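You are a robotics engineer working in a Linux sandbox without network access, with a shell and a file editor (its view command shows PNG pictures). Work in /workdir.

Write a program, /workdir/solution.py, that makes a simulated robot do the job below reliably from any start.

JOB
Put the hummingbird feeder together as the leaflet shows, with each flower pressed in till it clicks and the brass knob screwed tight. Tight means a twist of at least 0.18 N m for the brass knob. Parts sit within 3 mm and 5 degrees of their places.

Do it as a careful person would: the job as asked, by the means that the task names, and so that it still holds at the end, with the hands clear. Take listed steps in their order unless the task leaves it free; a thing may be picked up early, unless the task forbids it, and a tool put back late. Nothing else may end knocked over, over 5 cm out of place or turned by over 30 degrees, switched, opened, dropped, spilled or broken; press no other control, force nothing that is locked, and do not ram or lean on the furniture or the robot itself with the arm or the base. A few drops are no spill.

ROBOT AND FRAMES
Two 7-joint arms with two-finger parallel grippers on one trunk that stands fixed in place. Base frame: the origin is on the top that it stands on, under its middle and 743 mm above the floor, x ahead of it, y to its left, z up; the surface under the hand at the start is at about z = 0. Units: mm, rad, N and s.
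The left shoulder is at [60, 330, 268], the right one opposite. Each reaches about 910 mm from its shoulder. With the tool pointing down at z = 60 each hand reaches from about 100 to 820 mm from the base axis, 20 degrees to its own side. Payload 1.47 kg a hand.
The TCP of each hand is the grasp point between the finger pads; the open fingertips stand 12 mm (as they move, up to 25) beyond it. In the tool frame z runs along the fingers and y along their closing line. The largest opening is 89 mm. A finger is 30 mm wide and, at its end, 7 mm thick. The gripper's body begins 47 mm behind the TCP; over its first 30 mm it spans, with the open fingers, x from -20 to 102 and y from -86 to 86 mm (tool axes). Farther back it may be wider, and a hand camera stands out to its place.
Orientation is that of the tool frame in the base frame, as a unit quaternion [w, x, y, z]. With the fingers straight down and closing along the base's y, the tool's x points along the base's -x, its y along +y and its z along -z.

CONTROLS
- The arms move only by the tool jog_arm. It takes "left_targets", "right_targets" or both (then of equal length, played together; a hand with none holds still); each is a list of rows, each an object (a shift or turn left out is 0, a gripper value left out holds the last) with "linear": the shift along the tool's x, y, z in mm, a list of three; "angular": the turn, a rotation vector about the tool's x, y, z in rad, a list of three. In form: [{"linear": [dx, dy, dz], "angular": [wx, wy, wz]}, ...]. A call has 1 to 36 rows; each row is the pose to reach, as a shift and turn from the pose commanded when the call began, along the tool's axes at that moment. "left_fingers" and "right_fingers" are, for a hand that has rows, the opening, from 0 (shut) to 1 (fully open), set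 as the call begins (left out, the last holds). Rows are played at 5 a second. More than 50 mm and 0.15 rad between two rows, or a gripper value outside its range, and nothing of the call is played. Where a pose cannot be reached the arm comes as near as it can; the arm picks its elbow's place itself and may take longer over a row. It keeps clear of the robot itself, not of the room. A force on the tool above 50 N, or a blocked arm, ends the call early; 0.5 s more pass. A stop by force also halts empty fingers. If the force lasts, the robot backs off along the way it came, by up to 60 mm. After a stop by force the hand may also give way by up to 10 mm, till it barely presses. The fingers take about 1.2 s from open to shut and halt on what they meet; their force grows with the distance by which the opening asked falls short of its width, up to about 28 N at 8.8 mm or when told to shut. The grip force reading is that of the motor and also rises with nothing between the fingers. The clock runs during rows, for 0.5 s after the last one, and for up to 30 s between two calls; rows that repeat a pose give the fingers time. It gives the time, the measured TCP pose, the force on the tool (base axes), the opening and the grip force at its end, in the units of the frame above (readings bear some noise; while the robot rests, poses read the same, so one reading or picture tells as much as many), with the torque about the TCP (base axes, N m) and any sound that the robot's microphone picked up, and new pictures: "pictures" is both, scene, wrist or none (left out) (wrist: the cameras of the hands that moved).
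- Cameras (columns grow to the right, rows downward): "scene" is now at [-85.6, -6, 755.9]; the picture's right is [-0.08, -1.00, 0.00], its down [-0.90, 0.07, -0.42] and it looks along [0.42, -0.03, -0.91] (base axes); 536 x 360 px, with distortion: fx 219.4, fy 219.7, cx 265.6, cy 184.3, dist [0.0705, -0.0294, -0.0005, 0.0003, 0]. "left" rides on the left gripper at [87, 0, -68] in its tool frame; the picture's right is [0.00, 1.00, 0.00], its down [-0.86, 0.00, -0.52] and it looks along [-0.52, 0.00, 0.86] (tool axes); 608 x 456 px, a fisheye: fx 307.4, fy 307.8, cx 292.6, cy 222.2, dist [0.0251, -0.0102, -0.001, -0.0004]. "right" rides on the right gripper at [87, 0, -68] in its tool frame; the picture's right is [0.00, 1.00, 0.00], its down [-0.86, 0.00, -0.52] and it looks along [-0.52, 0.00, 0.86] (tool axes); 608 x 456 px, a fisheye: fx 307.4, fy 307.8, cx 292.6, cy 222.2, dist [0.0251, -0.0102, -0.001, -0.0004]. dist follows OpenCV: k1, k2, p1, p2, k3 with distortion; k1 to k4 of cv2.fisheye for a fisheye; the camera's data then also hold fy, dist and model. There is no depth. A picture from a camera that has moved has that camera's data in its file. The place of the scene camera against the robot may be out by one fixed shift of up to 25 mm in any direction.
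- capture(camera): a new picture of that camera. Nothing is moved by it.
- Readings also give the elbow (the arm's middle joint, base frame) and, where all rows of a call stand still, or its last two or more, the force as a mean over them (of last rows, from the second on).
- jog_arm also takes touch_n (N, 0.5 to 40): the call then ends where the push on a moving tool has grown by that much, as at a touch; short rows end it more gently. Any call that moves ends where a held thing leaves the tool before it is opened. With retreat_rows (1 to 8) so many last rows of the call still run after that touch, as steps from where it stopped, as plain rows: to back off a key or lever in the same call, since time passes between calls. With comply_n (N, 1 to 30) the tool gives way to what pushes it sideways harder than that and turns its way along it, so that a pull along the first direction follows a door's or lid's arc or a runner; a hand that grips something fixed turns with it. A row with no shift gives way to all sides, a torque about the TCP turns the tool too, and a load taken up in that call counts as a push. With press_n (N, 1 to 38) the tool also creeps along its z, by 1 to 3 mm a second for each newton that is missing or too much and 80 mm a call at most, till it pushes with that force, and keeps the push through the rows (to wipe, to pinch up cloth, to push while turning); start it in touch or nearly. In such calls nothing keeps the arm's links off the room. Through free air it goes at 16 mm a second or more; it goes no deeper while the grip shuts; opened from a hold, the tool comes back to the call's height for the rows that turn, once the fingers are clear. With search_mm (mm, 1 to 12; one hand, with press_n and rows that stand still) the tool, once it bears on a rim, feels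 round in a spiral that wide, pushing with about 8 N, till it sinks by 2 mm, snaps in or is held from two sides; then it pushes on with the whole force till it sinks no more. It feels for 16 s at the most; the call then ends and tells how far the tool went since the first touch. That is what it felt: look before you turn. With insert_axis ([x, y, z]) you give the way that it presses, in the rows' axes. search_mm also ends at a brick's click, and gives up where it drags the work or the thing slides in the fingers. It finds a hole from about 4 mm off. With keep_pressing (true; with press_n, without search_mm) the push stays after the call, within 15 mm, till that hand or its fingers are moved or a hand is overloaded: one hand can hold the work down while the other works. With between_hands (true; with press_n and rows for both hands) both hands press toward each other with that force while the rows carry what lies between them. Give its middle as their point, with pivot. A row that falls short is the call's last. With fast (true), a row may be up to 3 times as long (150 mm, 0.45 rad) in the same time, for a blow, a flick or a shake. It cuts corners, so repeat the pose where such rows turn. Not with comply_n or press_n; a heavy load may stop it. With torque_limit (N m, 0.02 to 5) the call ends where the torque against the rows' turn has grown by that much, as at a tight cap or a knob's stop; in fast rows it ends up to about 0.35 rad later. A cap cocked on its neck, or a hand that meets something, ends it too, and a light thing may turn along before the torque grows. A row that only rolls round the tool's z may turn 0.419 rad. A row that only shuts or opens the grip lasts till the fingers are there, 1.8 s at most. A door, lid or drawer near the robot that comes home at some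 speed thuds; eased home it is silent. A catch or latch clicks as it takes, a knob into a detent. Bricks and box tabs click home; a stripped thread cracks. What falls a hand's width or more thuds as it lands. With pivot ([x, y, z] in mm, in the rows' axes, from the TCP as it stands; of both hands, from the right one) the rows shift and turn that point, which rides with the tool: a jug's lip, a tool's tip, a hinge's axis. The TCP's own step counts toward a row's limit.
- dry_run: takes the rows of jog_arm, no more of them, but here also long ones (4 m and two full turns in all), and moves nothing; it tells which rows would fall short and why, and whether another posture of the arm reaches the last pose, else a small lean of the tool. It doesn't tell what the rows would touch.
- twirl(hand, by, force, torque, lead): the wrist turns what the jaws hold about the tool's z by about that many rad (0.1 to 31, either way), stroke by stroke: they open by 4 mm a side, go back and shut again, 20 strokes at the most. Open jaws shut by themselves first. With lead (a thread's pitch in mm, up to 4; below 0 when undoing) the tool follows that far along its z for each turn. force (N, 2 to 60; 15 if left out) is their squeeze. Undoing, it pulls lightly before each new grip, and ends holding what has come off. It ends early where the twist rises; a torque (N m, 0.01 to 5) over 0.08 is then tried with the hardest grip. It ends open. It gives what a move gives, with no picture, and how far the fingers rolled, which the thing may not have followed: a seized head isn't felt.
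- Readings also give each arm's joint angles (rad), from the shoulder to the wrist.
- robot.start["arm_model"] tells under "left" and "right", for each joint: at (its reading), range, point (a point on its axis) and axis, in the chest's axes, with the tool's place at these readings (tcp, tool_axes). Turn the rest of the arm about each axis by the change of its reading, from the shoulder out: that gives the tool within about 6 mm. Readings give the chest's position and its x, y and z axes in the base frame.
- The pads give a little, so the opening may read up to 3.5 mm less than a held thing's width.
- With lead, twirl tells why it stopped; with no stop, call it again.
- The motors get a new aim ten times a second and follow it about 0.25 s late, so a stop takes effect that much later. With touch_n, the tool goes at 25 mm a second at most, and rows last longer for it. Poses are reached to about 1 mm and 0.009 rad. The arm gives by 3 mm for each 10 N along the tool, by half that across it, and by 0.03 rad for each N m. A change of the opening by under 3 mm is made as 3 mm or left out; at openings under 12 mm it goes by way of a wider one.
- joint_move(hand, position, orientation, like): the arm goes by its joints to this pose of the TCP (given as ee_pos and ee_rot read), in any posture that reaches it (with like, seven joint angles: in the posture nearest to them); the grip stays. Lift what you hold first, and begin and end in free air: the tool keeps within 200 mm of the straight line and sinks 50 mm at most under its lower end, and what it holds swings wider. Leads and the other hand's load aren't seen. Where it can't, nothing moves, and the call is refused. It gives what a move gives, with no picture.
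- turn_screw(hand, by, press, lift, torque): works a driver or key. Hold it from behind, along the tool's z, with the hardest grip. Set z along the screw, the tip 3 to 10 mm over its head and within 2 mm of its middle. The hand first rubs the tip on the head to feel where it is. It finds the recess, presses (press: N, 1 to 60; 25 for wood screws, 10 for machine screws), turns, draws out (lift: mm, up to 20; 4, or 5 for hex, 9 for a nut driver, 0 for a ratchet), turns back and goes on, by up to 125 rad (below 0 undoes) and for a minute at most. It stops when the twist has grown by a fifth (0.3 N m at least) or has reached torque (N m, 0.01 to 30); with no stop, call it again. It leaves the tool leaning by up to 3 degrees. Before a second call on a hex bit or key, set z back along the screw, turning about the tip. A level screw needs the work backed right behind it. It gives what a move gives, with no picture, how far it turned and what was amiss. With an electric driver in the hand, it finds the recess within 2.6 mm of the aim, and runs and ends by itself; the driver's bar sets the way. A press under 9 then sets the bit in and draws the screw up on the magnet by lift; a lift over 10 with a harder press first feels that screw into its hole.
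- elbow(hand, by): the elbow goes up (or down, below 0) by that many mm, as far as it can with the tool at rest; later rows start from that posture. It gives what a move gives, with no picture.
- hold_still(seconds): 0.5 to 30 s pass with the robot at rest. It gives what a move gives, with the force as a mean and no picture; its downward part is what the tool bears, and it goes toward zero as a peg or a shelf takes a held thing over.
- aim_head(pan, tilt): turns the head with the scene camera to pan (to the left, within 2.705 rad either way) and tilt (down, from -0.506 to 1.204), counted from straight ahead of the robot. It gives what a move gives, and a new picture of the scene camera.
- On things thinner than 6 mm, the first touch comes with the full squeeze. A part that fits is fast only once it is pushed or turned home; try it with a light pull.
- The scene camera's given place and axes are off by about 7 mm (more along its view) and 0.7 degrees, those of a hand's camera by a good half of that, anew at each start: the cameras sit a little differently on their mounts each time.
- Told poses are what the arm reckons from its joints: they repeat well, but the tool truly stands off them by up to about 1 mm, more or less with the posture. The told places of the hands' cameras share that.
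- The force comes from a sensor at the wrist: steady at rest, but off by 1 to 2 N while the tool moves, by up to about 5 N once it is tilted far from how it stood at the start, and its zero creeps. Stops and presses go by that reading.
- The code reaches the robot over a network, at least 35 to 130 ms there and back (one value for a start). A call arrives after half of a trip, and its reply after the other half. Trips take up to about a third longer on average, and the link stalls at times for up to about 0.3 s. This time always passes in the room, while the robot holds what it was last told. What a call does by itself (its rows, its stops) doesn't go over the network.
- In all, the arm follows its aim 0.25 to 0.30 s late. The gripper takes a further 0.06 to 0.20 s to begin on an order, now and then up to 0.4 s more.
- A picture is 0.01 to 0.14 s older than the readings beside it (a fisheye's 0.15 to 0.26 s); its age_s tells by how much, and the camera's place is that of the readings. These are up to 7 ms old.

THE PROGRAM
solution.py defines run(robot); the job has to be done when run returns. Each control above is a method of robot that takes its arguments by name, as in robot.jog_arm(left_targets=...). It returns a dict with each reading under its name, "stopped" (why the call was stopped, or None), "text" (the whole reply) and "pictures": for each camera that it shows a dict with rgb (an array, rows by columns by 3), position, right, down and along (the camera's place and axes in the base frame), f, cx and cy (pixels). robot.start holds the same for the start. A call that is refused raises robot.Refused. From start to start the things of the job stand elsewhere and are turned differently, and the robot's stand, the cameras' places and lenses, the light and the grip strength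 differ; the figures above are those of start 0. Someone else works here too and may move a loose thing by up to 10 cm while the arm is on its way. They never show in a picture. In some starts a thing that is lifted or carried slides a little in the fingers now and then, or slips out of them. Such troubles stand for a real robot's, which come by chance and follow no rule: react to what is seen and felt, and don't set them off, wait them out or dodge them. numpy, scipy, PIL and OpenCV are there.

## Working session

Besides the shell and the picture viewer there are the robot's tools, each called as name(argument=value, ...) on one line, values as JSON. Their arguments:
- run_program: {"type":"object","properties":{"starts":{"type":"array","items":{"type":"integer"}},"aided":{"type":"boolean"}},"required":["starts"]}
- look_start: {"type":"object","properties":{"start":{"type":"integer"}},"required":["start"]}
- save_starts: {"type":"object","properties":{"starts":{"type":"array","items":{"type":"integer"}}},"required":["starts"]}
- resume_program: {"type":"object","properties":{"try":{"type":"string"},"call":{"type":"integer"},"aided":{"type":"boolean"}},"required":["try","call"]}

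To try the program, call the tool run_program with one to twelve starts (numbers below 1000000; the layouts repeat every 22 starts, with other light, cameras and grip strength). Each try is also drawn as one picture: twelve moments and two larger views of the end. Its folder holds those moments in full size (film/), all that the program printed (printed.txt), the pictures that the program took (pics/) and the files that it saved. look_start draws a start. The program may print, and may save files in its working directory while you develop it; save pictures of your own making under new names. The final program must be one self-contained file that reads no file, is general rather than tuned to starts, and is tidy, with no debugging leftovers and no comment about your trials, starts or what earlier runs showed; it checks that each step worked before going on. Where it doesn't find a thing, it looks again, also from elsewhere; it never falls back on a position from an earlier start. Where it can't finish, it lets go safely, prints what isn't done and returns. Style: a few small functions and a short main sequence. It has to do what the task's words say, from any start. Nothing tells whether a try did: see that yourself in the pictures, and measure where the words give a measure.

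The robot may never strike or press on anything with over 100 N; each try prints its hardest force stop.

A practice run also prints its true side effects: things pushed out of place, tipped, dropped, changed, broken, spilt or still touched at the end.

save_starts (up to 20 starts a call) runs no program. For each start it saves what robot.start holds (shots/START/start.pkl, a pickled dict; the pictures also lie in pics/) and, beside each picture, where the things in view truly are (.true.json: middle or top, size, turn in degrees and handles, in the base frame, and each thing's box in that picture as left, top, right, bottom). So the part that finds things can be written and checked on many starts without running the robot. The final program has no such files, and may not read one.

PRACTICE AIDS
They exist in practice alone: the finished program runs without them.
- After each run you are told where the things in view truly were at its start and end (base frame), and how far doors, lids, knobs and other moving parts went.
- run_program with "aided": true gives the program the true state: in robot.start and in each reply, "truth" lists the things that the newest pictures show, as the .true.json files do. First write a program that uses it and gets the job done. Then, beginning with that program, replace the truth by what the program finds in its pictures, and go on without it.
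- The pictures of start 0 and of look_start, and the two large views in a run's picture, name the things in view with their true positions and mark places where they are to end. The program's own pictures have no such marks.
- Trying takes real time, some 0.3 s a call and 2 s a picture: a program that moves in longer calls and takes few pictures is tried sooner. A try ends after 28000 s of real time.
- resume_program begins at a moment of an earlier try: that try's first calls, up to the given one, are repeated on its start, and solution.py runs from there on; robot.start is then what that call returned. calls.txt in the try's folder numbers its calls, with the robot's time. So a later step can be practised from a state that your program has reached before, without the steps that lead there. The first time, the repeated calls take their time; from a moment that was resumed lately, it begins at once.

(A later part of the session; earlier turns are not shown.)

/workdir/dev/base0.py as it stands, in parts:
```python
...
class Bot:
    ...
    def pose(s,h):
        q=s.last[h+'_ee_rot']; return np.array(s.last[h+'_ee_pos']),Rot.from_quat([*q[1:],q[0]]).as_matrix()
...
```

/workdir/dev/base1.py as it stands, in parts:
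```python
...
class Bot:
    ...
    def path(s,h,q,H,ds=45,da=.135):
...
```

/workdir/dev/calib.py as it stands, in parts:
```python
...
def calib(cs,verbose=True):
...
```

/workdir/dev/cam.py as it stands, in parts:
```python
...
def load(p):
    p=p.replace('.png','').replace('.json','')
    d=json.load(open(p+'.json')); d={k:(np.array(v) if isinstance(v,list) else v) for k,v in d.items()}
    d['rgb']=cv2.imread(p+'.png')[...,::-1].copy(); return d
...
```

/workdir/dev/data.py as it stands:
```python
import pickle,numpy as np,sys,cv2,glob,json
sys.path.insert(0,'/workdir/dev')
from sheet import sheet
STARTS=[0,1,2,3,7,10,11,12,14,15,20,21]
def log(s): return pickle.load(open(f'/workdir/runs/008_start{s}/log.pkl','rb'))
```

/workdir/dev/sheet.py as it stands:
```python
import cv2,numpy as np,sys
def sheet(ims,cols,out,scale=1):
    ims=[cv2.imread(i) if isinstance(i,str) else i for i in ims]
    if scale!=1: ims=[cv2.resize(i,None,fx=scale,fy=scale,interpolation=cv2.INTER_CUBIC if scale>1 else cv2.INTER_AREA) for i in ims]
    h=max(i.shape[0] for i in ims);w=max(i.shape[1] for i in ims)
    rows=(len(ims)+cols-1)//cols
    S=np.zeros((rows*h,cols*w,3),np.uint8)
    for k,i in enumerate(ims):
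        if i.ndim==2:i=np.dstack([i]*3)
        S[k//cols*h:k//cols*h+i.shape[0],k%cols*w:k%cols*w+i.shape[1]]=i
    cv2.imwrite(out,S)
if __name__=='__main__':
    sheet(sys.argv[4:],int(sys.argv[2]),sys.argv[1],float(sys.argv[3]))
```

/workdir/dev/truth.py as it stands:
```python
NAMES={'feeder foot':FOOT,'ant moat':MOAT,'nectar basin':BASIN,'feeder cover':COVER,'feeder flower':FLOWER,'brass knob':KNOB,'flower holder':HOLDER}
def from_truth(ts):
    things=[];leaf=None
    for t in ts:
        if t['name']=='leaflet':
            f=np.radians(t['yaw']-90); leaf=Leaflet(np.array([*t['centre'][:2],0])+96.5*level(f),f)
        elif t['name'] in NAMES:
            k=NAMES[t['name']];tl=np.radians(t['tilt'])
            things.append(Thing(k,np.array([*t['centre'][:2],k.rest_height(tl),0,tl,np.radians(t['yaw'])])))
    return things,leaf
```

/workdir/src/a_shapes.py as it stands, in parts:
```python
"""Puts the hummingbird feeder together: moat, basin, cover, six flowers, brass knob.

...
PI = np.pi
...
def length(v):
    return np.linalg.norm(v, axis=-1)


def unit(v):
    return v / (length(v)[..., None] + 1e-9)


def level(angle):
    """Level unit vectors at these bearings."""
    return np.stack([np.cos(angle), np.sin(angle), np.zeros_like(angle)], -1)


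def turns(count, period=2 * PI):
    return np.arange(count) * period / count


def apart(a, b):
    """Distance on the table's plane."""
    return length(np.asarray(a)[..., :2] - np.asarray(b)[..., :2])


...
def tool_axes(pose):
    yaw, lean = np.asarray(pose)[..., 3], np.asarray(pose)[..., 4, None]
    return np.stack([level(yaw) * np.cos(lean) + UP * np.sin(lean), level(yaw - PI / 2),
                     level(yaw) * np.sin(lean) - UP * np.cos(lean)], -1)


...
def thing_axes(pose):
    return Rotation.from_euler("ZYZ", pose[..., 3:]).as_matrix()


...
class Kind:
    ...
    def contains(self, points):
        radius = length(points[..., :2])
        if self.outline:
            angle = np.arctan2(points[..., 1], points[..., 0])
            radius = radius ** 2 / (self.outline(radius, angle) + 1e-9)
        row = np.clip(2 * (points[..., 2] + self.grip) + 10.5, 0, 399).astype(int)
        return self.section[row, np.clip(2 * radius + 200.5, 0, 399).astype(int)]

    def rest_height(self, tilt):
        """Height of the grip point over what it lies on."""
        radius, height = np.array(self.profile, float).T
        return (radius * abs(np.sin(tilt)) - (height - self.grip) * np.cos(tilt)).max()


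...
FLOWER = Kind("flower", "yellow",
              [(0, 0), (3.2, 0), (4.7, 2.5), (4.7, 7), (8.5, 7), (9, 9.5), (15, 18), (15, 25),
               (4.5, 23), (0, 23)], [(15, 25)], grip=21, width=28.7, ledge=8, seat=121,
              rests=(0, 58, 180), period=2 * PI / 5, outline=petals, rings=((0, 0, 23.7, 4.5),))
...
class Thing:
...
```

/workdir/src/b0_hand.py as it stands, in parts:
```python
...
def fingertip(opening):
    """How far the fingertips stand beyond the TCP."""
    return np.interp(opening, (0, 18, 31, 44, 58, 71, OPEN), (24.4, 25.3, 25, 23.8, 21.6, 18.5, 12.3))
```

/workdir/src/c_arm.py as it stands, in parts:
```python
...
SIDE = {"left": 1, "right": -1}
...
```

View /workdir/v/a.png

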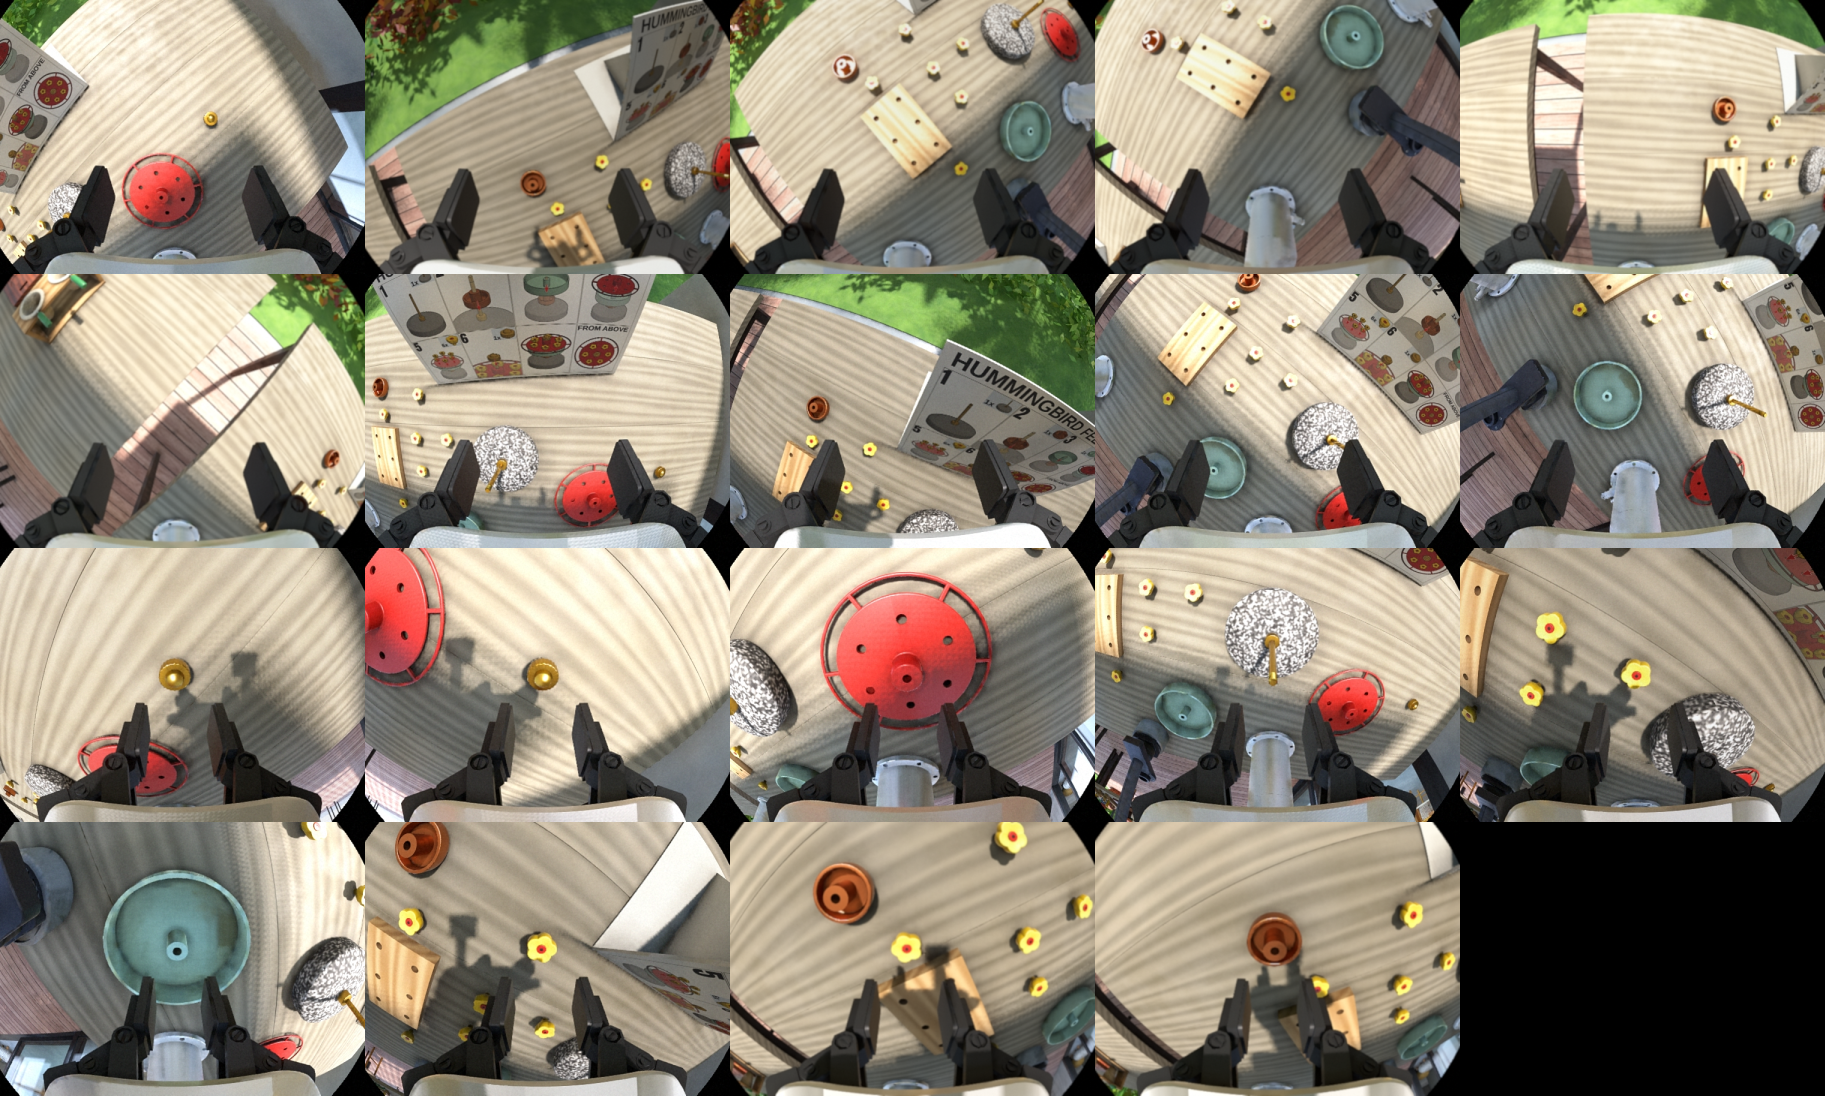

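```bash
cd /workdir && cat dev/calib.py; python3 - <<'E'
exec(open('/workdir/dev/data.py').read())
ims=[]
for w in (88.8,41,32):
    A=[e['pic']['rgb'] for s in STARTS for e in log(s)['log'] if abs(e['w']-w)<2]
    print(w,len(A))
    m=np.mean(A,0);ims.append((255*(m/m.max())**.7).astype(np.uint8)[...,::-1])
A=[e['pic']['rgb'] for e in log(10)['log'] if e['tag']=='survey' and e['hand']=='right']
m=np.mean(A,0);ims.append((255*(m/m.max())**.7).astype(np.uint8)[...,::-1])
sheet(ims,2,'v/a.png',1.4)
E
```

```text
import sys;sys.path.insert(0,'dev')
from cam import *
from scipy.optimize import least_squares
from scipy.spatial.transform import Rotation as Rot
import itertools
def axes(c): return np.array([c['right'],c['down'],c['along']]).T
def fixed(c,d):
    A=axes(c); B=A@Rot.from_rotvec(d[3:]/200).as_matrix()
    return dict(c,position=c['position']+A@d[:3],right=B[:,0],down=B[:,1],along=B[:,2])
def matches(cs):
    sift=cv2.SIFT_create(1500,contrastThreshold=.02,enable_precise_upscale=True); F=[]
    for c in cs:
        k,d=sift.detectAndCompute(cv2.cvtColor(c['rgb'],cv2.COLOR_RGB2GRAY),None); F.append((np.array([p.pt for p in k]),d))
    M=[]
    for i,j in itertools.combinations(range(len(cs)),2):
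        if np.linalg.norm(cs[i]['position']-cs[j]['position'])<30: continue
        m=[a for a,b in cv2.BFMatcher().knnMatch(F[i][1],F[j][1],k=2) if a.distance<.75*b.distance]
        if not m: continue
        u,v=F[i][0][[a.queryIdx for a in m]],F[j][0][[a.trainIdx for a in m]]
        e,P,d=tri(cs[i],cs[j],u,v); ok=(abs(e)<12)&(P[:,2]>-30)&(P[:,2]<280)&(d>100)
        if ok.sum(): M.append((i,j,u[ok],v[ok]))
    return M
def tri(a,b,u,v):
    r,s=ray(a,u),ray(b,v); t=b['position']-a['position']; n=np.cross(r,s); nn=(n*n).sum(1)
    l=(np.cross(t,s)*n).sum(1)/nn; m=(np.cross(t,r)*n).sum(1)/nn
    e=n@t/np.sqrt((np.cross(t,r)**2).sum(1)+(np.cross(t,s)**2).sum(1))*307
    return e,a['position']+r*l[:,None],np.minimum(l,m)
def calib(cs,verbose=True):
    M=matches(cs)
    def res(d):
        f=[fixed(c,d) for c in cs]
        return np.concatenate([tri(f[i],f[j],u,v)[0] for i,j,u,v in M]+[d/[10,10,10,4,4,4]])
    s=least_squares(res,np.zeros(6),loss='soft_l1',f_scale=.5)
    s=least_squares(res,s.x,loss='cauchy',f_scale=.5)
    T=np.array([[0,1,0],[-.856,0,-.517],[-.517,0,.856]]).T
    if verbose: print([(i,j,len(u)) for i,j,u,v in M][:12],len(s.fun),'med',np.median(abs(s.fun)).round(2),'tool t',(T@s.x[:3]).round(2),'deg',np.degrees(T@s.x[3:]/200).round(2))
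    return s.x
if __name__=='__main__':
    P='runs/004_start10/pics/%03d_%s';Q='runs/003_start10/pics/%03d_%s'
    for h,sets in (('left',[(P,[3,6,8,11]),(P,[3,6,8,11,15,79,95,99]),(Q,[33,35,38,41,44,46,50,52,54,58])]),('right',[(P,[19,22,24,27]),(P,[19,24,30,32]),(P,[19,22,24,27,30,32]),(Q,[3,6,8,10,13]),(Q,[17,19,21,25,27,29])])):
        for p,s in sets: print(h,calib([load(p%(i,h)) for i in s]).round(2).tolist())
88.8 120
41 91
32 24
```

View /workdir/v/a.png

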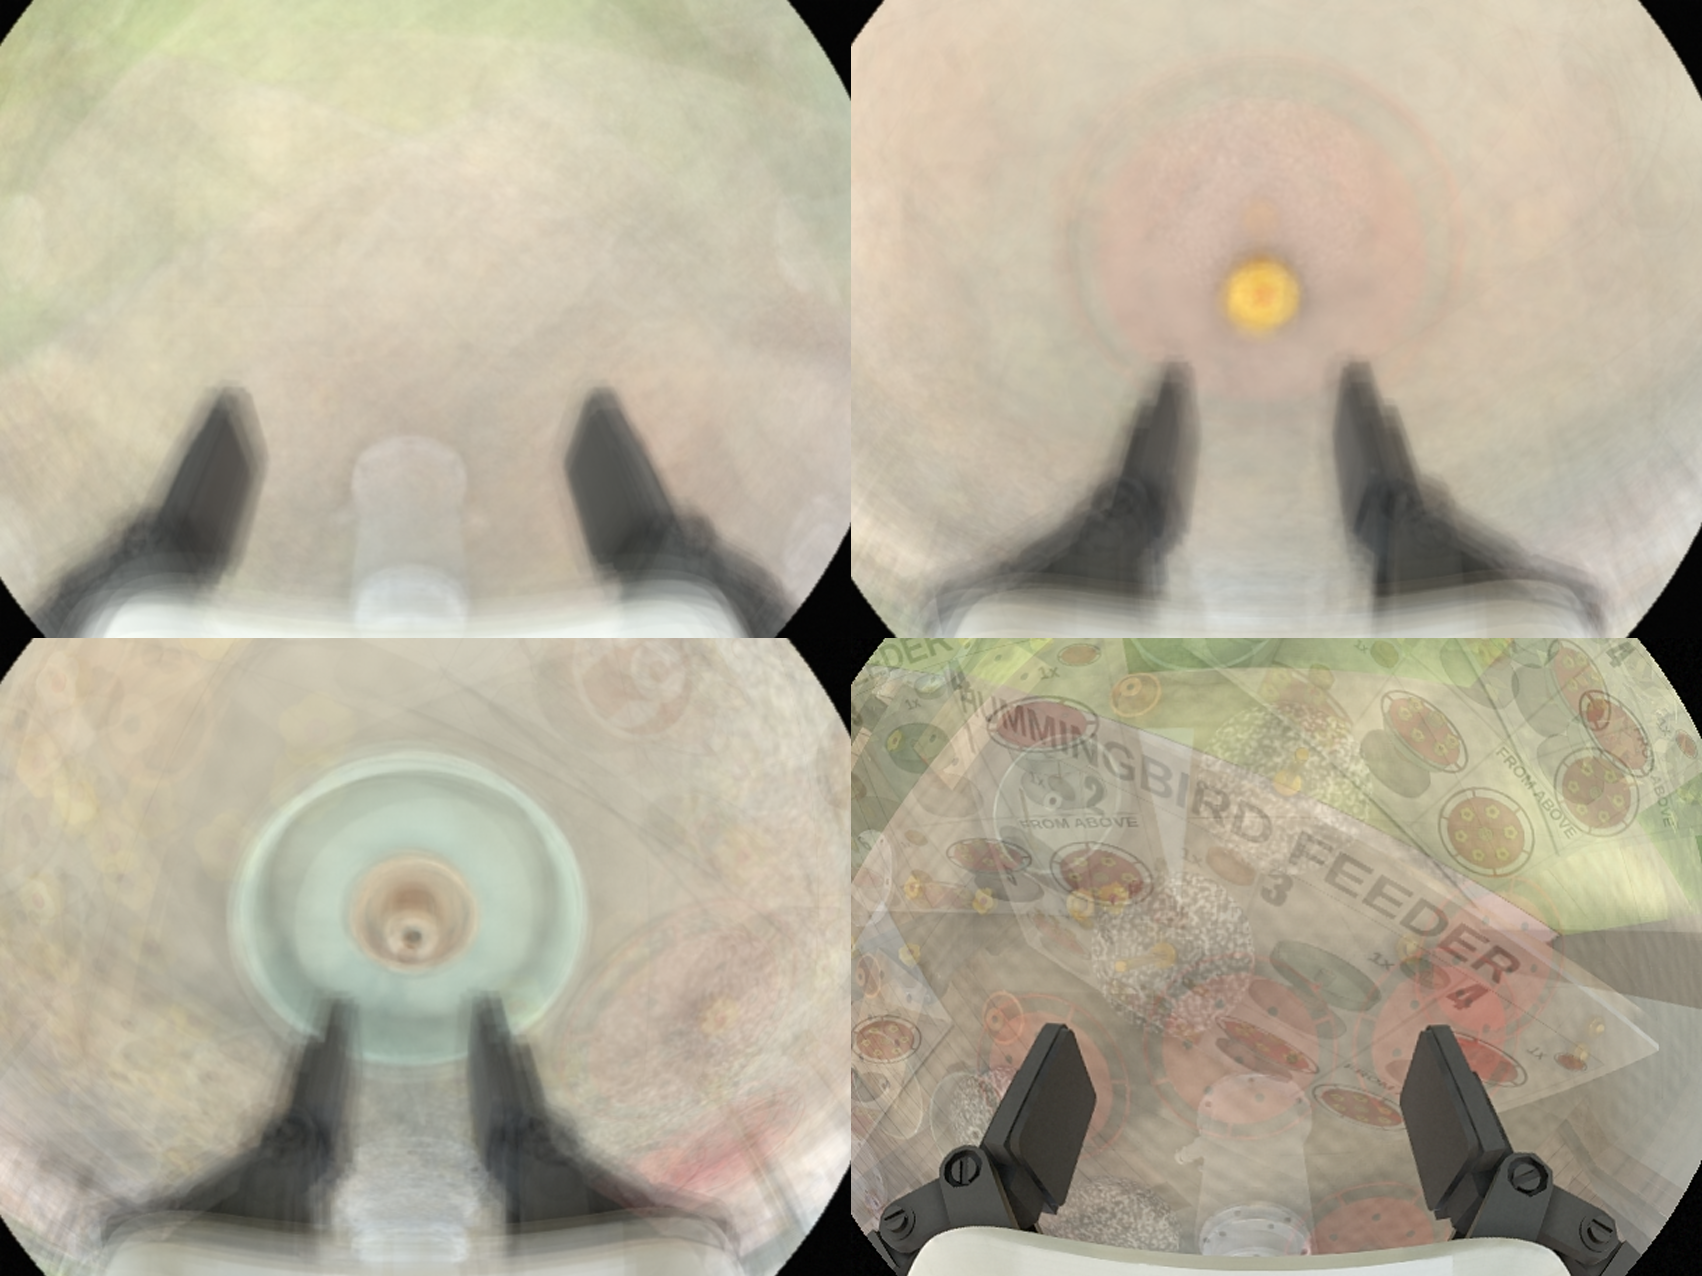

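```bash
cd /workdir && time python3 - <<'E'
exec(open('/workdir/dev/data.py').read())
from calib import *
out={}
T=np.array([[0,1,0],[-.856,0,-.517],[-.517,0,.856]]).T
for s in STARTS:
    d=log(s)
    for h in('left','right'):
        cs=[e['pic'] for e in d['log'] if e['hand']==h]
        x=calib(cs,False);out[s,h]=x
        print(s,h,len(cs),(T@x[:3]).round(1),np.degrees(T@x[3:]/200).round(2))
pickle.dump(out,open('dev/ba.pkl','wb'))
E
```

```text
0 left 10 [ 0.9  3.2 -3.3] [ 0.27  0.09 -0.14]
0 right 9 [-2.  -1.2  2.1] [-0.34  0.13  0.08]
1 left 7 [-2.  -1.4 -1.5] [-0.31  0.54 -0.01]
1 right 12 [-4.5  3.1  3.2] [ 0.16 -0.33  0.57]
2 left 8 [-0.2  0.5 -4.3] [ 0.05 -0.06 -0.09]
2 right 12 [-1.   0.3  9.6] [-0.29 -0.14  0.45]
3 left 9 [ 2.3 -3.3 -2.7] [-0.24 -0.4  -0.5 ]
3 right 10 [-0.3 -0.5 -0.4] [ 0.15 -0.01  0.22]
7 left 7 [0.9 1.5 4.1] [-0.15 -0.46  0.2 ]
7 right 12 [-0.1 -2.8 -2.7] [-0.37  0.11 -0.41]
10 left 11 [-4.8 -3.4  2.7] [-0.18 -0.3   0.15]
10 right 9 [-2.6  4.6  0.7] [-0.12 -0.06 -0.05]
11 left 10 [ 0.5 -2.3  3.1] [-0.15  0.4  -0.14]
11 right 11 [-0.6 -1.2 -2.3] [0.04 0.03 0.12]
12 left 10 [-1.6 -3.8 -2.6] [ 0.01  0.25 -0.05]
12 right 10 [ 0.   1.7 11.5] [0.1  0.25 0.15]
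14 left 12 [-6.6  4.6  2.6] [-0.03 -0.08  0.25]
14 right 7 [-3.4 -1.6  2.2] [-0.16 -0.14 -0.15]
15 left 9 [ 3.3  4.3 -0.3] [-0.33  0.46  0.03]
15 right 11 [-3.   3.3 -1.9] [-0.13 -0.23  0.37]
20 left 12 [-3.3 -1.4 -1.7] [0.22 0.04 0.07]
20 right 8 [1.4 1.2 0.8] [-0.62  0.2  -0.02]
21 left 10 [-2.3  0.3  4.8] [-0.48  0.38  0.23]
21 right 9 [-2.7  2.5  2.5] [ 0.48  0.04 -0.07]
real	0m54.348s
user	1m18.933s
sys	0m2.617s
```

```bash
cd /workdir && cat > src/b_view.py <<'E'
# ---------------------------------------------------------------- pictures

OPEN = 88.8


def fingertip(opening):
    """How far the fingertips stand beyond the TCP."""
    return np.interp(opening, (0, 18, 31, 44, 58, 71, OPEN), (24.4, 25.3, 25, 23.8, 21.6, 18.5, 12.3))


def blur(image, sigma):
    return cv2.GaussianBlur(np.float32(image), (0, 0), sigma)


class View:
    """A picture of a hand's camera; `mount` is how far that camera sits off its told place."""

    def __init__(self, picture, tool, opening, mount):
        self.picture, self.tool, self.opening, self.mount = picture, tool, opening, mount
        self.rgb = np.float32(picture["rgb"])
        self.axes = np.column_stack([picture[way] for way in ("right", "down", "along")])

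    @property
    def eye(self):
        return self.picture["position"] + tool_axes(self.tool) @ self.mount

    def from_tool(self, points):
        return self.tool[:3] + points @ tool_axes(self.tool).T

    def project(self, points):
        lens, local = self.picture, (points - self.eye) @ self.axes
        aside = np.hypot(local[..., :1], local[..., 1:2]) + 1e-9
        angle = np.minimum(np.arctan2(aside, local[..., 2:]), 1.4)
        scale = angle * np.polyval([*lens["dist"][::-1], 1], angle ** 2) / aside
        return local[..., :2] * scale * (lens["f"], lens["fy"]) + (lens["cx"], lens["cy"])

    def sample(self, image, points):
        """The image's values where a two-dimensional array of points shows."""
        return cv2.remap(image, np.float32(self.project(points)), None, cv2.INTER_LINEAR)

    def shadow(self, points):
        """The pixels that a convex body with these corners hides."""
        mask = np.zeros(self.rgb.shape[:2], np.uint8)
        pixels = np.int32(self.project(points.reshape(-1, 3)).round())
        return cv2.dilate(cv2.fillConvexPoly(mask, cv2.convexHull(pixels), 1), np.ones((7, 7))) > 0

    @cached_property
    def free(self):
        """One where the picture shows the room, zero where the hand or the lens's rim is."""
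        row, column = np.indices(self.rgb.shape[:2])
        free = np.hypot(column - self.picture["cx"], row - self.picture["cy"]) < 315
        y, tip = self.opening / 2, fingertip(self.opening)
        finger = [(y, tip), (y + 8, tip), (y, tip - 55), (y + 15, tip - 55)]
        knuckle = [(y + 6, tip - 36), (y + 22, tip - 36), (y + 52, -62), (y, -62)]
        palm = [(0, -46), (70, -46), (0, -80), (70, -80)]
        for side, body in product((1, -1), (finger, knuckle, palm)):
            corners = np.array([(x, side * y, z) for x in (-15, 16) for y, z in body])
            free &= ~self.shadow(self.from_tool(corners))
        return np.float32(free)

    @cached_property
    def edges(self):
        """For each pixel, how clear an edge it is on, as a vector at twice the edge's angle."""
        slope_y, slope_x = np.gradient(blur(self.rgb, 0.7), axis=(0, 1))
        slope = (slope_y - 1j * slope_x) / (blur(self.rgb, 3) + 20)
        field = ((2.5 * slope - 1.5 * slope.mean(-1, keepdims=True)) ** 2).sum(-1)
        strength = np.sqrt(abs(field)) + 1e-9
        field /= strength * (blur(cv2.dilate(strength, np.ones((5, 5))), 1) + 0.06)
        return np.float32(np.dstack([field.real, field.imag]))


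E
cat >> dev/data.py <<'E'
def src(*n):
    return ''.join(open('/workdir/'+f).read() for f in n)
def views_of(d,mounts=None,tag=None):
    return [View(e['pic'],e['q'],e['w'],mounts[e['hand']] if mounts else np.zeros(3)) for e in d['log'] if tag is None or (e['tag']=='survey')==(tag=='survey')]
def bgr(v,g=.8): return np.ascontiguousarray((255*(v.rgb/255)**g).astype(np.uint8)[...,::-1])
E
python3 - <<'E'
exec(open('/workdir/dev/data.py').read())
exec(src('src/a_shapes.py','src/b_view.py','dev/truth.py'))
d=log(10);V=views_of(d,dict(left=np.array([-2.7,-2.9,-.7]),right=np.array([-2.1,4.4,.7])))
ims=[]
for i in (2,12,13,17):
    v=V[i];im=bgr(v);im[v.free==0,0]=200;ims.append(im)
    e=v.edges;ims.append(np.uint8(255*np.clip(length(e),0,1)))
sheet(ims,4,'v/a.png',.8)
E
```

```text
(no output)
```

View /workdir/v/a.png

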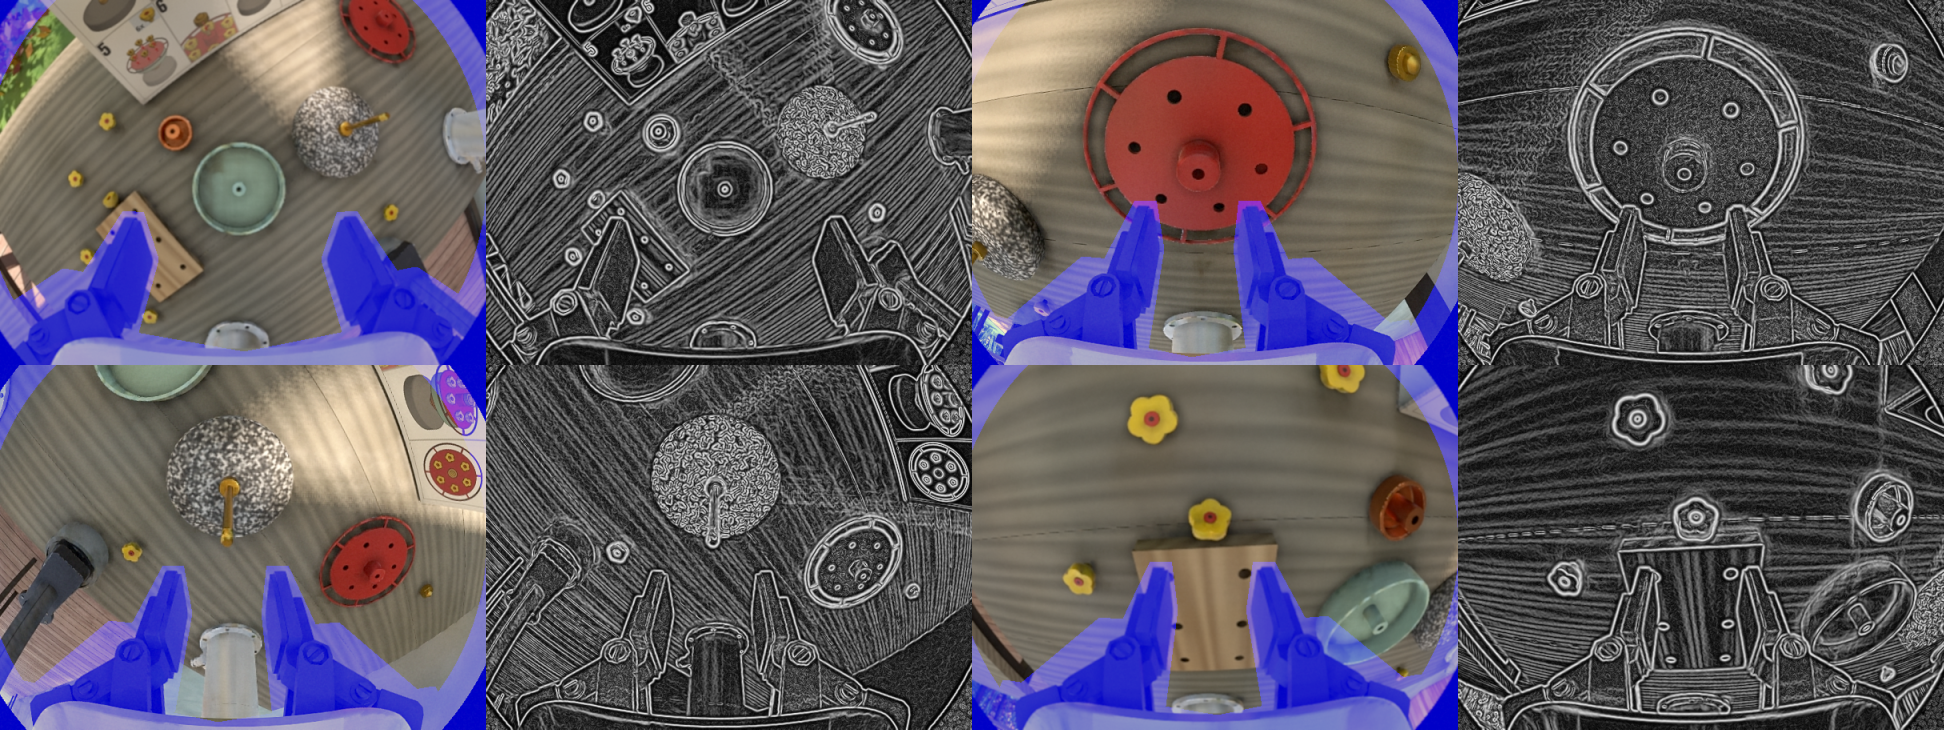

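```bash
cd /workdir && python3 - <<'E'
exec(open('/workdir/dev/data.py').read())
exec(src('src/a_shapes.py','src/b_view.py','dev/truth.py'))
ims=[]
for s in STARTS:
    d=log(s)
    for e,v in zip(d['log'],views_of(d)):
        if e['tag']!='survey' and e['tag'][0] in('flower','brass knob'):
            u=v.project(e['tag'][1][:3]-(0,0,6));im=cv2.resize(cv2.getRectSubPix(bgr(v),(84,84),tuple(u)),None,fx=2,fy=2,interpolation=cv2.INTER_CUBIC)
            cv2.putText(im,'%d %.0f'%(s,np.degrees(e['tag'][1][4])),(2,12),0,.45,(255,255,255),1);ims.append((e['tag'][0],e['tag'][1][4],s,len(ims),im))
sheet([i[-1] for i in sorted(ims)],11,'v/a.png')
E
```

```text
(no output)
```

View /workdir/v/a.png

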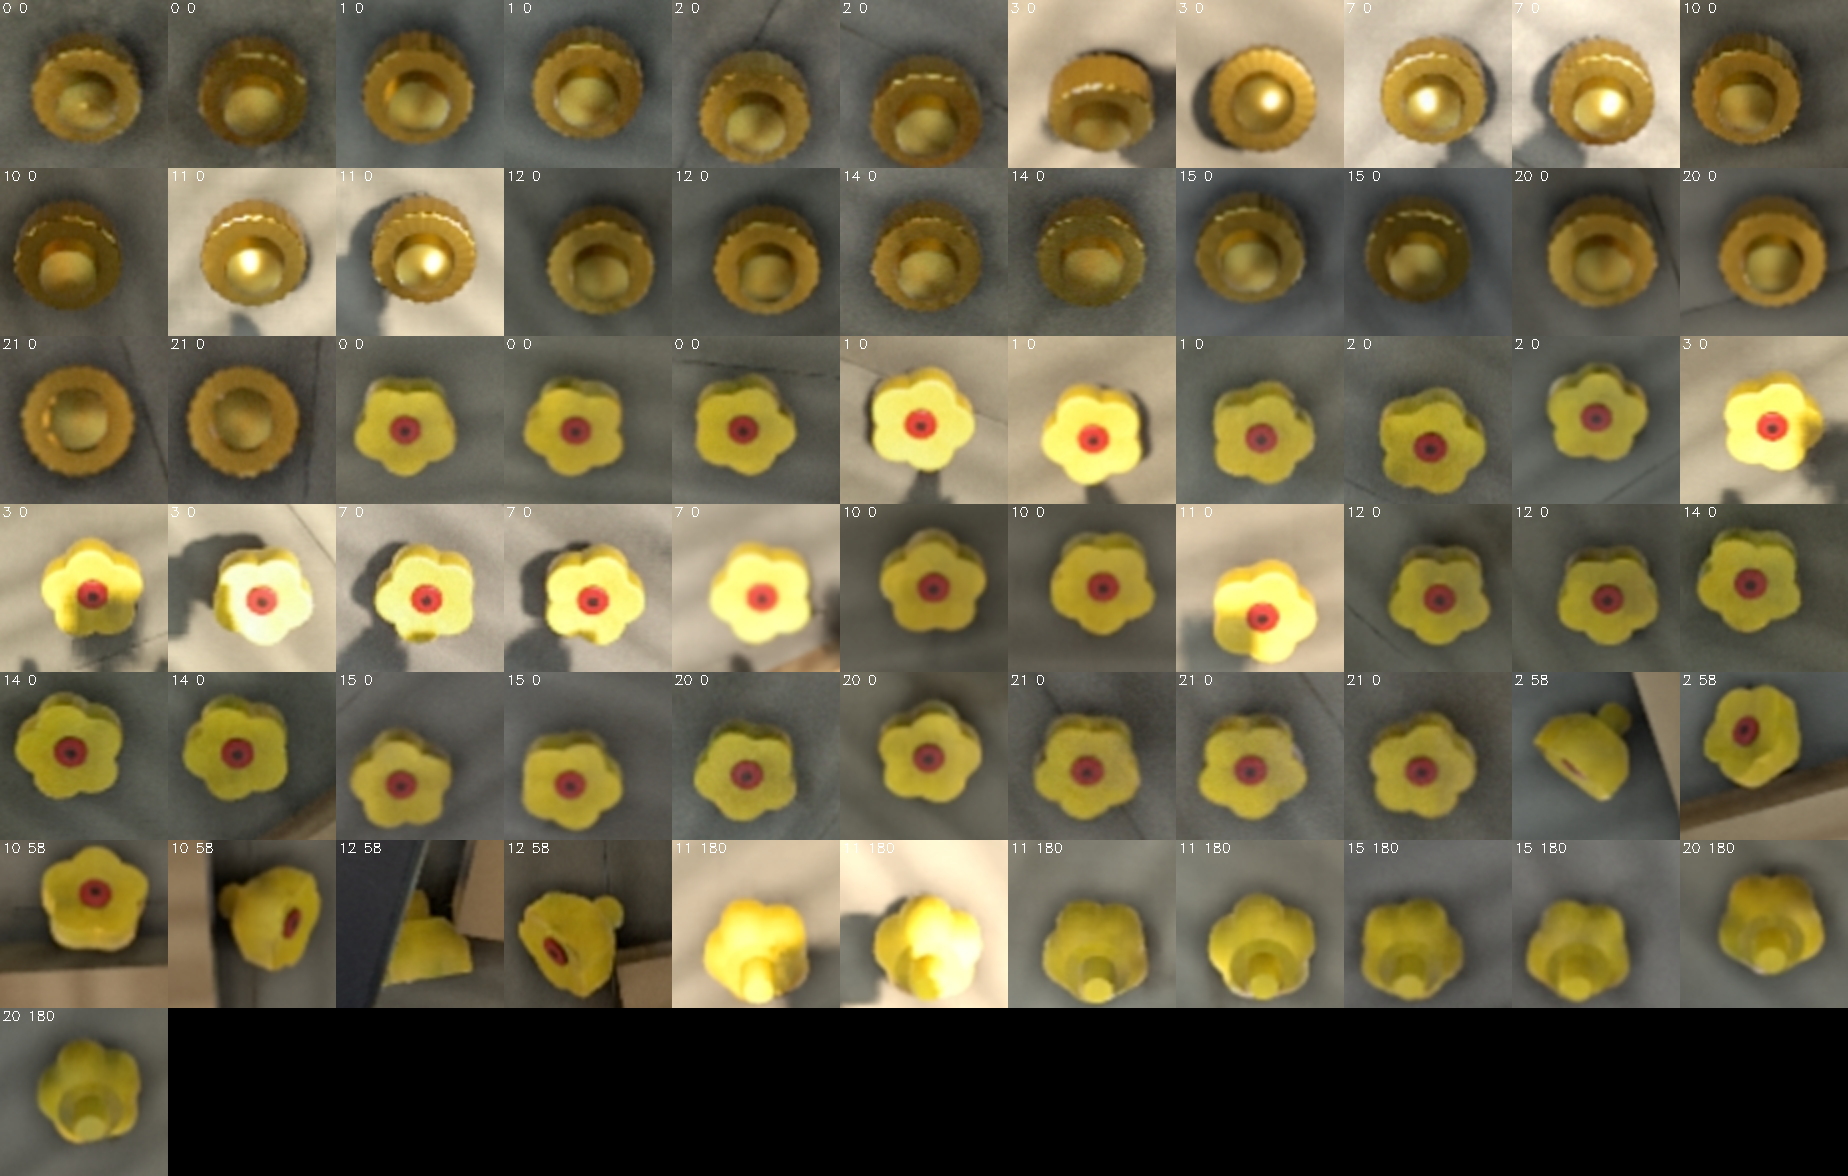

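```bash
cd /workdir && python3 - <<'E'
s=open('src/b_view.py').read()
s=s.replace('< 315','< 330').replace('+ 0.06)','+ 0.1)')
s=s.rstrip('\n')+'''

    def match(self, field, pieces):
        """How well each set of short lines (set, line, end, xyz) lies on edges, and its weight."""
        ends = self.project(pieces)
        middle = np.float32(ends.mean(2))
        way = (ends[:, :, 1] - ends[:, :, 0]) @ (1, 1j) + 1e-6
        weight = np.sqrt(abs(way))
        seen = cv2.remap(field, middle, None, cv2.INTER_LINEAR)
        agreement = (seen[..., :2] @ (1, -1j) * (way / abs(way)) ** 2).real
        return np.array([(weight * agreement).sum(1), (weight * seen[..., 2]).sum(1)])


'''
s=s.replace('np.dstack([field.real, field.imag])','np.dstack([field.real, field.imag, np.ones(field.shape)])')
open('src/b_view.py','w').write(s)
s=open('src/a_shapes.py').read()
s=s.replace('from scipy.spatial.transform import Rotation\n','from scipy.spatial.transform import Rotation\nfrom scipy.stats import qmc\n')
open('src/a_shapes.py','w').write(s)
E
cat > src/b2_fit.py <<'E'
# ---------------------------------------------------------------- fitting shapes to pictures

SCATTER = np.vstack([np.zeros(6), 2 * qmc.Halton(6, scramble=False).random(240)[1:] - 1])
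ROUNDS = ((1, 2.5), (0.45, 1.5), (0.2, 0.8), (0.08, 0.3))
FINGER_EDGES = ([(-13, 44.4, 11.3), (13, 44.4, 11.3)], [(-14.5, 44.4, 10), (-14.5, 44.4, -22)],
                [(14.3, 46.5, 11.7), (14.3, 51.5, 11.7)], [(14.3, 52, 10), (14.3, 53.3, -25)])


def pieces_of(points):
    return np.stack([points[:-1], points[1:]], 1)


def find_mount(views):
    """Where the camera truly sits on the hand, from the outline of the open fingers."""
    half = np.vstack([pieces_of(np.linspace(*ends, 12)) for ends in FINGER_EDGES])
    fingers, view = np.vstack([half, half * (1, -1, 1)]), views[0]
    edges, shift = np.mean([v.edges for v in views], 0), np.zeros(3)
    for reach, sigma in ((12, 6), (6, 3), (3, 2), (1.5, 1), (0.7, 0.5), (0.3, 0.3)):
        tries = shift + reach * SCATTER[:, :3]
        total, weight = view.match(blur(edges, sigma), view.from_tool(fingers - tries[:, None, None]))
        shift = tries[np.argmax(total / weight)]
    return view.mount + shift


def outline(kind, eye):
    """The rims and contours that show from `eye`, as short lines in the shape's own axes."""
    here, beside = kind.mesh, np.roll(kind.mesh, -1, 1)
    normal = unit(np.cross(beside[1:] - here[:-1], here[1:] - beside[:-1]))
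    facing = ((eye - (here[1:] + beside[:-1]) / 2) * normal).sum(-1) > 0
    rim = (facing[1:] != facing[:-1]) | facing[1:] & ((normal[1:] * normal[:-1]).sum(-1) < 0.4)
    contours = np.stack([here[:-1], here[1:]], 2)[facing != np.roll(facing, 1, 1)]
    circle = level(np.linspace(0, 2 * PI, 41))
    pieces = np.vstack([np.stack([here[1:-1], beside[1:-1]], 2)[rim],
                        *(pieces_of(np.linspace(a, b, 2 + int(length(b - a) / 2))) for a, b in contours),
                        *(pieces_of(ring[:3] + ring[3] * circle) for ring in kind.rings)])
    middle = pieces.mean(1, keepdims=True)
    sight = middle + unit(eye - middle) * np.geomspace(2, 120, 24)[:, None]
    return pieces[~kind.contains(sight).any(1)]


def likeness(kind, poses, views, fields):
    """How well the views show that shape at each of these poses, which lie close together."""
    axes, sums = thing_axes(poses), 0
    for view, field in zip(views, fields):
        pieces = outline(kind, (view.eye - poses[0, :3]) @ axes[0])
        placed = poses[:, None, :3] + pieces.reshape(-1, 3) @ axes.transpose(0, 2, 1)
        sums = sums + view.match(field, placed.reshape(len(poses), -1, 2, 3))
    return sums[0] / (sums[1] + 15)


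def fit(guesses, views, reach):
    """The best fit within `reach` (for each number of a pose) of the guesses, and its likeness."""
    for share, sigma in ROUNDS:
        fields = [blur(view.edges * view.free[..., None], sigma) for view in views]
        results = []
        for guess in guesses:
            tries = guess.pose + share * np.array(reach) * SCATTER[:, (0, 1, 4, 3, 5, 2)]
            scores = likeness(guess.kind, tries, views, fields)
            results.append((Thing(guess.kind, tries[scores.argmax()]), scores.max()))
        results.sort(key=lambda result: -result[1])
        guesses = [thing for thing, _ in results[:2 + len(results) // 4]]
    return results[0]


E
cat > dev/env.py <<'E'
exec(open('/workdir/dev/data.py').read())
import os,time
exec(src(*[f for f in ('src/a_shapes.py','src/b_view.py','src/b2_fit.py','src/b3_find.py','src/c_arm.py','dev/truth.py') if os.path.exists('/workdir/'+f)]))
np.set_printoptions(precision=2,suppress=True,linewidth=150)
def draw(v,things,half=None,size=300,centre=None):
    c=v.project(things[0].pose[:3] if centre is None else centre)
    P=[]
    for t in things:
        A=thing_axes(t.pose);P.append(v.project(outline(t.kind,(v.eye-t.pose[:3])@A)@A.T+t.pose[:3]))
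    if half is None:
        q=P[0].reshape(-1,2);c=(q.max(0)+q.min(0))/2;half=np.ptp(q,axis=0).max()*.6
    k=size/2/half;M=np.array([[k,0,size/2-k*c[0]],[0,k,size/2-k*c[1]]])
    im=cv2.warpAffine(bgr(v),M,(size,size),flags=cv2.INTER_CUBIC)
    for p in np.vstack(P).mean(1): cv2.circle(im,tuple(np.int32(16*(p*k+M[:,2]))),10,(255,80,0),-1,cv2.LINE_AA,4)
    return im
def calibrated(s):
    d=log(s);V=views_of(d)
    m={h:find_mount([v for v,e in zip(V,d['log']) if e['hand']==h and e['tag']=='survey']) for h in SIDE}
    return d,views_of(d,m),m
E
python3 - <<'E'
exec(open('/workdir/dev/env.py').read())
ba=pickle.load(open('dev/ba.pkl','rb'));T=np.array([[0,1,0],[-.856,0,-.517],[-.517,0,.856]]).T
D=[]
for s in STARTS:
    t=time.time();d,V,m=calibrated(s)
    for h in SIDE:
        x=ba[s,h];eff=T@x[:3]+np.cross(T@x[3:]/200,(-86,0,70));D.append(m[h]-eff)
        print(s,h,m[h],eff,m[h]-eff,round(time.time()-t,1))
print(np.median(D,0),np.std(D,0))
E
```

```text
0 left [ 0.69  4.22 -2.46] [ 1.03  3.11 -3.16] [-0.33  1.12  0.7 ] 0.7
0 right [-3.2  -0.46  2.49] [-1.8  -0.91  2.35] [-1.39  0.45  0.14] 0.7
1 left [ 0.47 -1.62  1.41] [-1.32 -0.98 -0.66] [ 1.78 -0.64  2.07] 0.5
1 right [-4.15  0.37  4.18] [-4.93  2.01  2.69] [ 0.78 -1.64  1.48] 0.5
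2 left [-1.95 -0.2  -6.66] [-0.25  0.59 -4.42] [-1.7  -0.79 -2.24] 0.4
2 right [-0.5  -1.01  9.74] [-1.17 -0.05  9.41] [ 0.67 -0.96  0.33] 0.4
3 left [ 1.39 -1.94 -2.81] [ 1.81 -2.24 -3.27] [-0.42  0.3   0.46] 0.4
3 right [ 1.44 -1.79  1.69] [-0.28 -1.04 -0.42] [ 1.72 -0.75  2.11] 0.4
7 left [-0.98 -2.3   1.51] [0.33 1.34 3.43] [-1.31 -3.64 -1.92] 0.4
7 right [-0.64 -2.92 -1.58] [ 0.07 -1.74 -2.55] [-0.71 -1.18  0.97] 0.4
10 left [-4.54 -3.07  0.93] [-5.12 -3.36  2.21] [ 0.59  0.29 -1.28] 0.4
10 right [-2.7   4.83  1.16] [-2.64  4.86  0.63] [-0.06 -0.03  0.53] 0.4
11 left [ 0.98 -1.32  6.28] [ 1.01 -1.89  3.68] [-0.03  0.57  2.6 ] 0.5
11 right [-1.19 -0.79 -3.46] [-0.55 -1.44 -2.21] [-0.64  0.65 -1.25] 0.5
12 left [-1.26 -3.45 -0.16] [-1.3  -3.76 -2.24] [0.04 0.31 2.09] 0.4
12 right [-2.36  0.33  8.92] [ 0.3   1.34 11.86] [-2.66 -1.01 -2.95] 0.4
14 left [-7.11  3.46  3.72] [-6.7   4.31  2.46] [-0.41 -0.85  1.27] 0.5
14 right [-2.14 -0.58 -4.31] [-3.59 -1.17  2.02] [ 1.45  0.59 -6.33] 0.5
15 left [4.1  4.46 1.46] [3.89 4.63 0.43] [ 0.21 -0.18  1.03] 0.4
15 right [-3.9   1.22 -2.4 ] [-3.29  2.92 -2.29] [-0.61 -1.7  -0.11] 0.4
20 left [-3.45 -1.84  0.09] [-3.29 -1.76 -1.64] [-0.16 -0.08  1.73] 0.6
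20 right [1.2  2.35 2.24] [1.66 2.01 1.07] [-0.46  0.34  1.17] 0.6
21 left [-2.97  1.02  6.01] [-1.86  0.51  5.4 ] [-1.11  0.52  0.61] 0.4
21 right [-2.24  0.25  2.9 ] [-2.6   2.05  2.54] [ 0.37 -1.8   0.36] 0.4
[-0.25 -0.13  0.57] [1.04 1.05 1.96]
```

```bash
cd /workdir && python3 - <<'E'
s=open('src/b2_fit.py').read()
s=s.replace("pieces_of(ring[:3] + ring[3] * circle) for ring in kind.rings","pieces_of((x, y, z - kind.grip) + r * circle) for x, y, z, r in kind.rings")
s+='''def ways_to_lie(kind, place, floor=0.0):
    """Guesses for a thing that rests about there."""
    spins = turns(4, kind.period) if kind.period else [0]
    return [Thing(kind, np.array([*place[:2], floor + kind.rest_height(tilt), heading, tilt, spin]))
            for tilt in np.radians(kind.rests)
            for heading, spin in (product(turns(12), [PI / 5]) if 0 < tilt < PI else product([0], spins))]


'''
open('src/b2_fit.py','w').write(s)
E
cat > dev/t_close.py <<'E'
exec(open('/workdir/dev/env.py').read())
K={k.name:k for k in NAMES.values()};ims={};E={}
for s in STARTS:
    d,V,m=calibrated(s)
    for e,v in zip(d['log'],V):
        if e['tag']=='survey':continue
        k=K[e['tag'][0]];p=e['tag'][1]
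        if len(sys.argv)>1 and k.name not in sys.argv[1:]:continue
        tt=[t for t in from_truth(e['truth'])[0] if t.kind is k]
        if not tt: continue
        p=min(tt,key=lambda t:apart(t.pose,p)).pose
        t0=time.time();t,sc=fit(ways_to_lie(k,p+(3,-2,0,0,0,0)),[v],(7,7,0,.25*(k is FLOWER),0,.25*(k.period>0)))
        c=t.pose[:3]+thing_axes(t.pose)[:,2]*(12.5-k.grip)
        err=(c-p[:3])@tool_axes([0,0,0,v.tool[3],0]);key=(k.name,round(np.degrees(p[4])))
        E.setdefault(key,[]).append([*err[:2],sc,time.time()-t0])
        im=draw(v,[t],size=300);cv2.putText(im,'%d%s %.1f %.1f s%.2f t%.0f'%(s,e['hand'][0],*err[:2],sc,np.degrees(t.pose[4])),(2,14),0,.55,(255,255,255),1);ims.setdefault(key,[]).append(im)
for k,e in E.items(): e=np.array(e);print(k,len(e),'med',np.median(e,0),'sd',e.std(0)[:2],'max',abs(e).max(0)[:2],'min',e[:,2].min().round(2))
sheet([i for k in ims for i in ims[k][:24//len(ims)]],6,'v/a.png')
E
python3 dev/t_close.py
```

```text
('brass knob', 0) 24 med [-0.6  -0.3   0.42  0.1 ] sd [1.03 0.78] max [4.11 2.15] min 0.35
('cover', 0) 12 med [-0.35 -0.32  0.46  0.51] sd [0.46 0.78] max [0.98 1.71] min 0.42
('foot', 0) 12 med [ 0.34 -0.45  0.34  0.16] sd [3.59 1.16] max [12.97  3.89] min 0.07
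('basin', 0) 12 med [-0.92 -0.32  0.46  0.19] sd [1.   0.77] max [1.99 1.42] min 0.42
('ant moat', 0) 12 med [ 0.41 -0.25  0.51  0.16] sd [0.45 0.58] max [1.41 1.36] min 0.47
('flower', 0) 29 med [ 0.7  -0.29  0.61  0.46] sd [0.74 0.59] max [2.29 1.44] min 0.54
('flower', 58) 6 med [-0.53 -0.77  0.41  0.49] sd [1.23 2.53] max [2.62 6.41] min 0.28
('flower', 180) 8 med [-0.52 -0.26  0.42  0.48] sd [1.65 1.6 ] max [4.07 4.92] min 0.33
```

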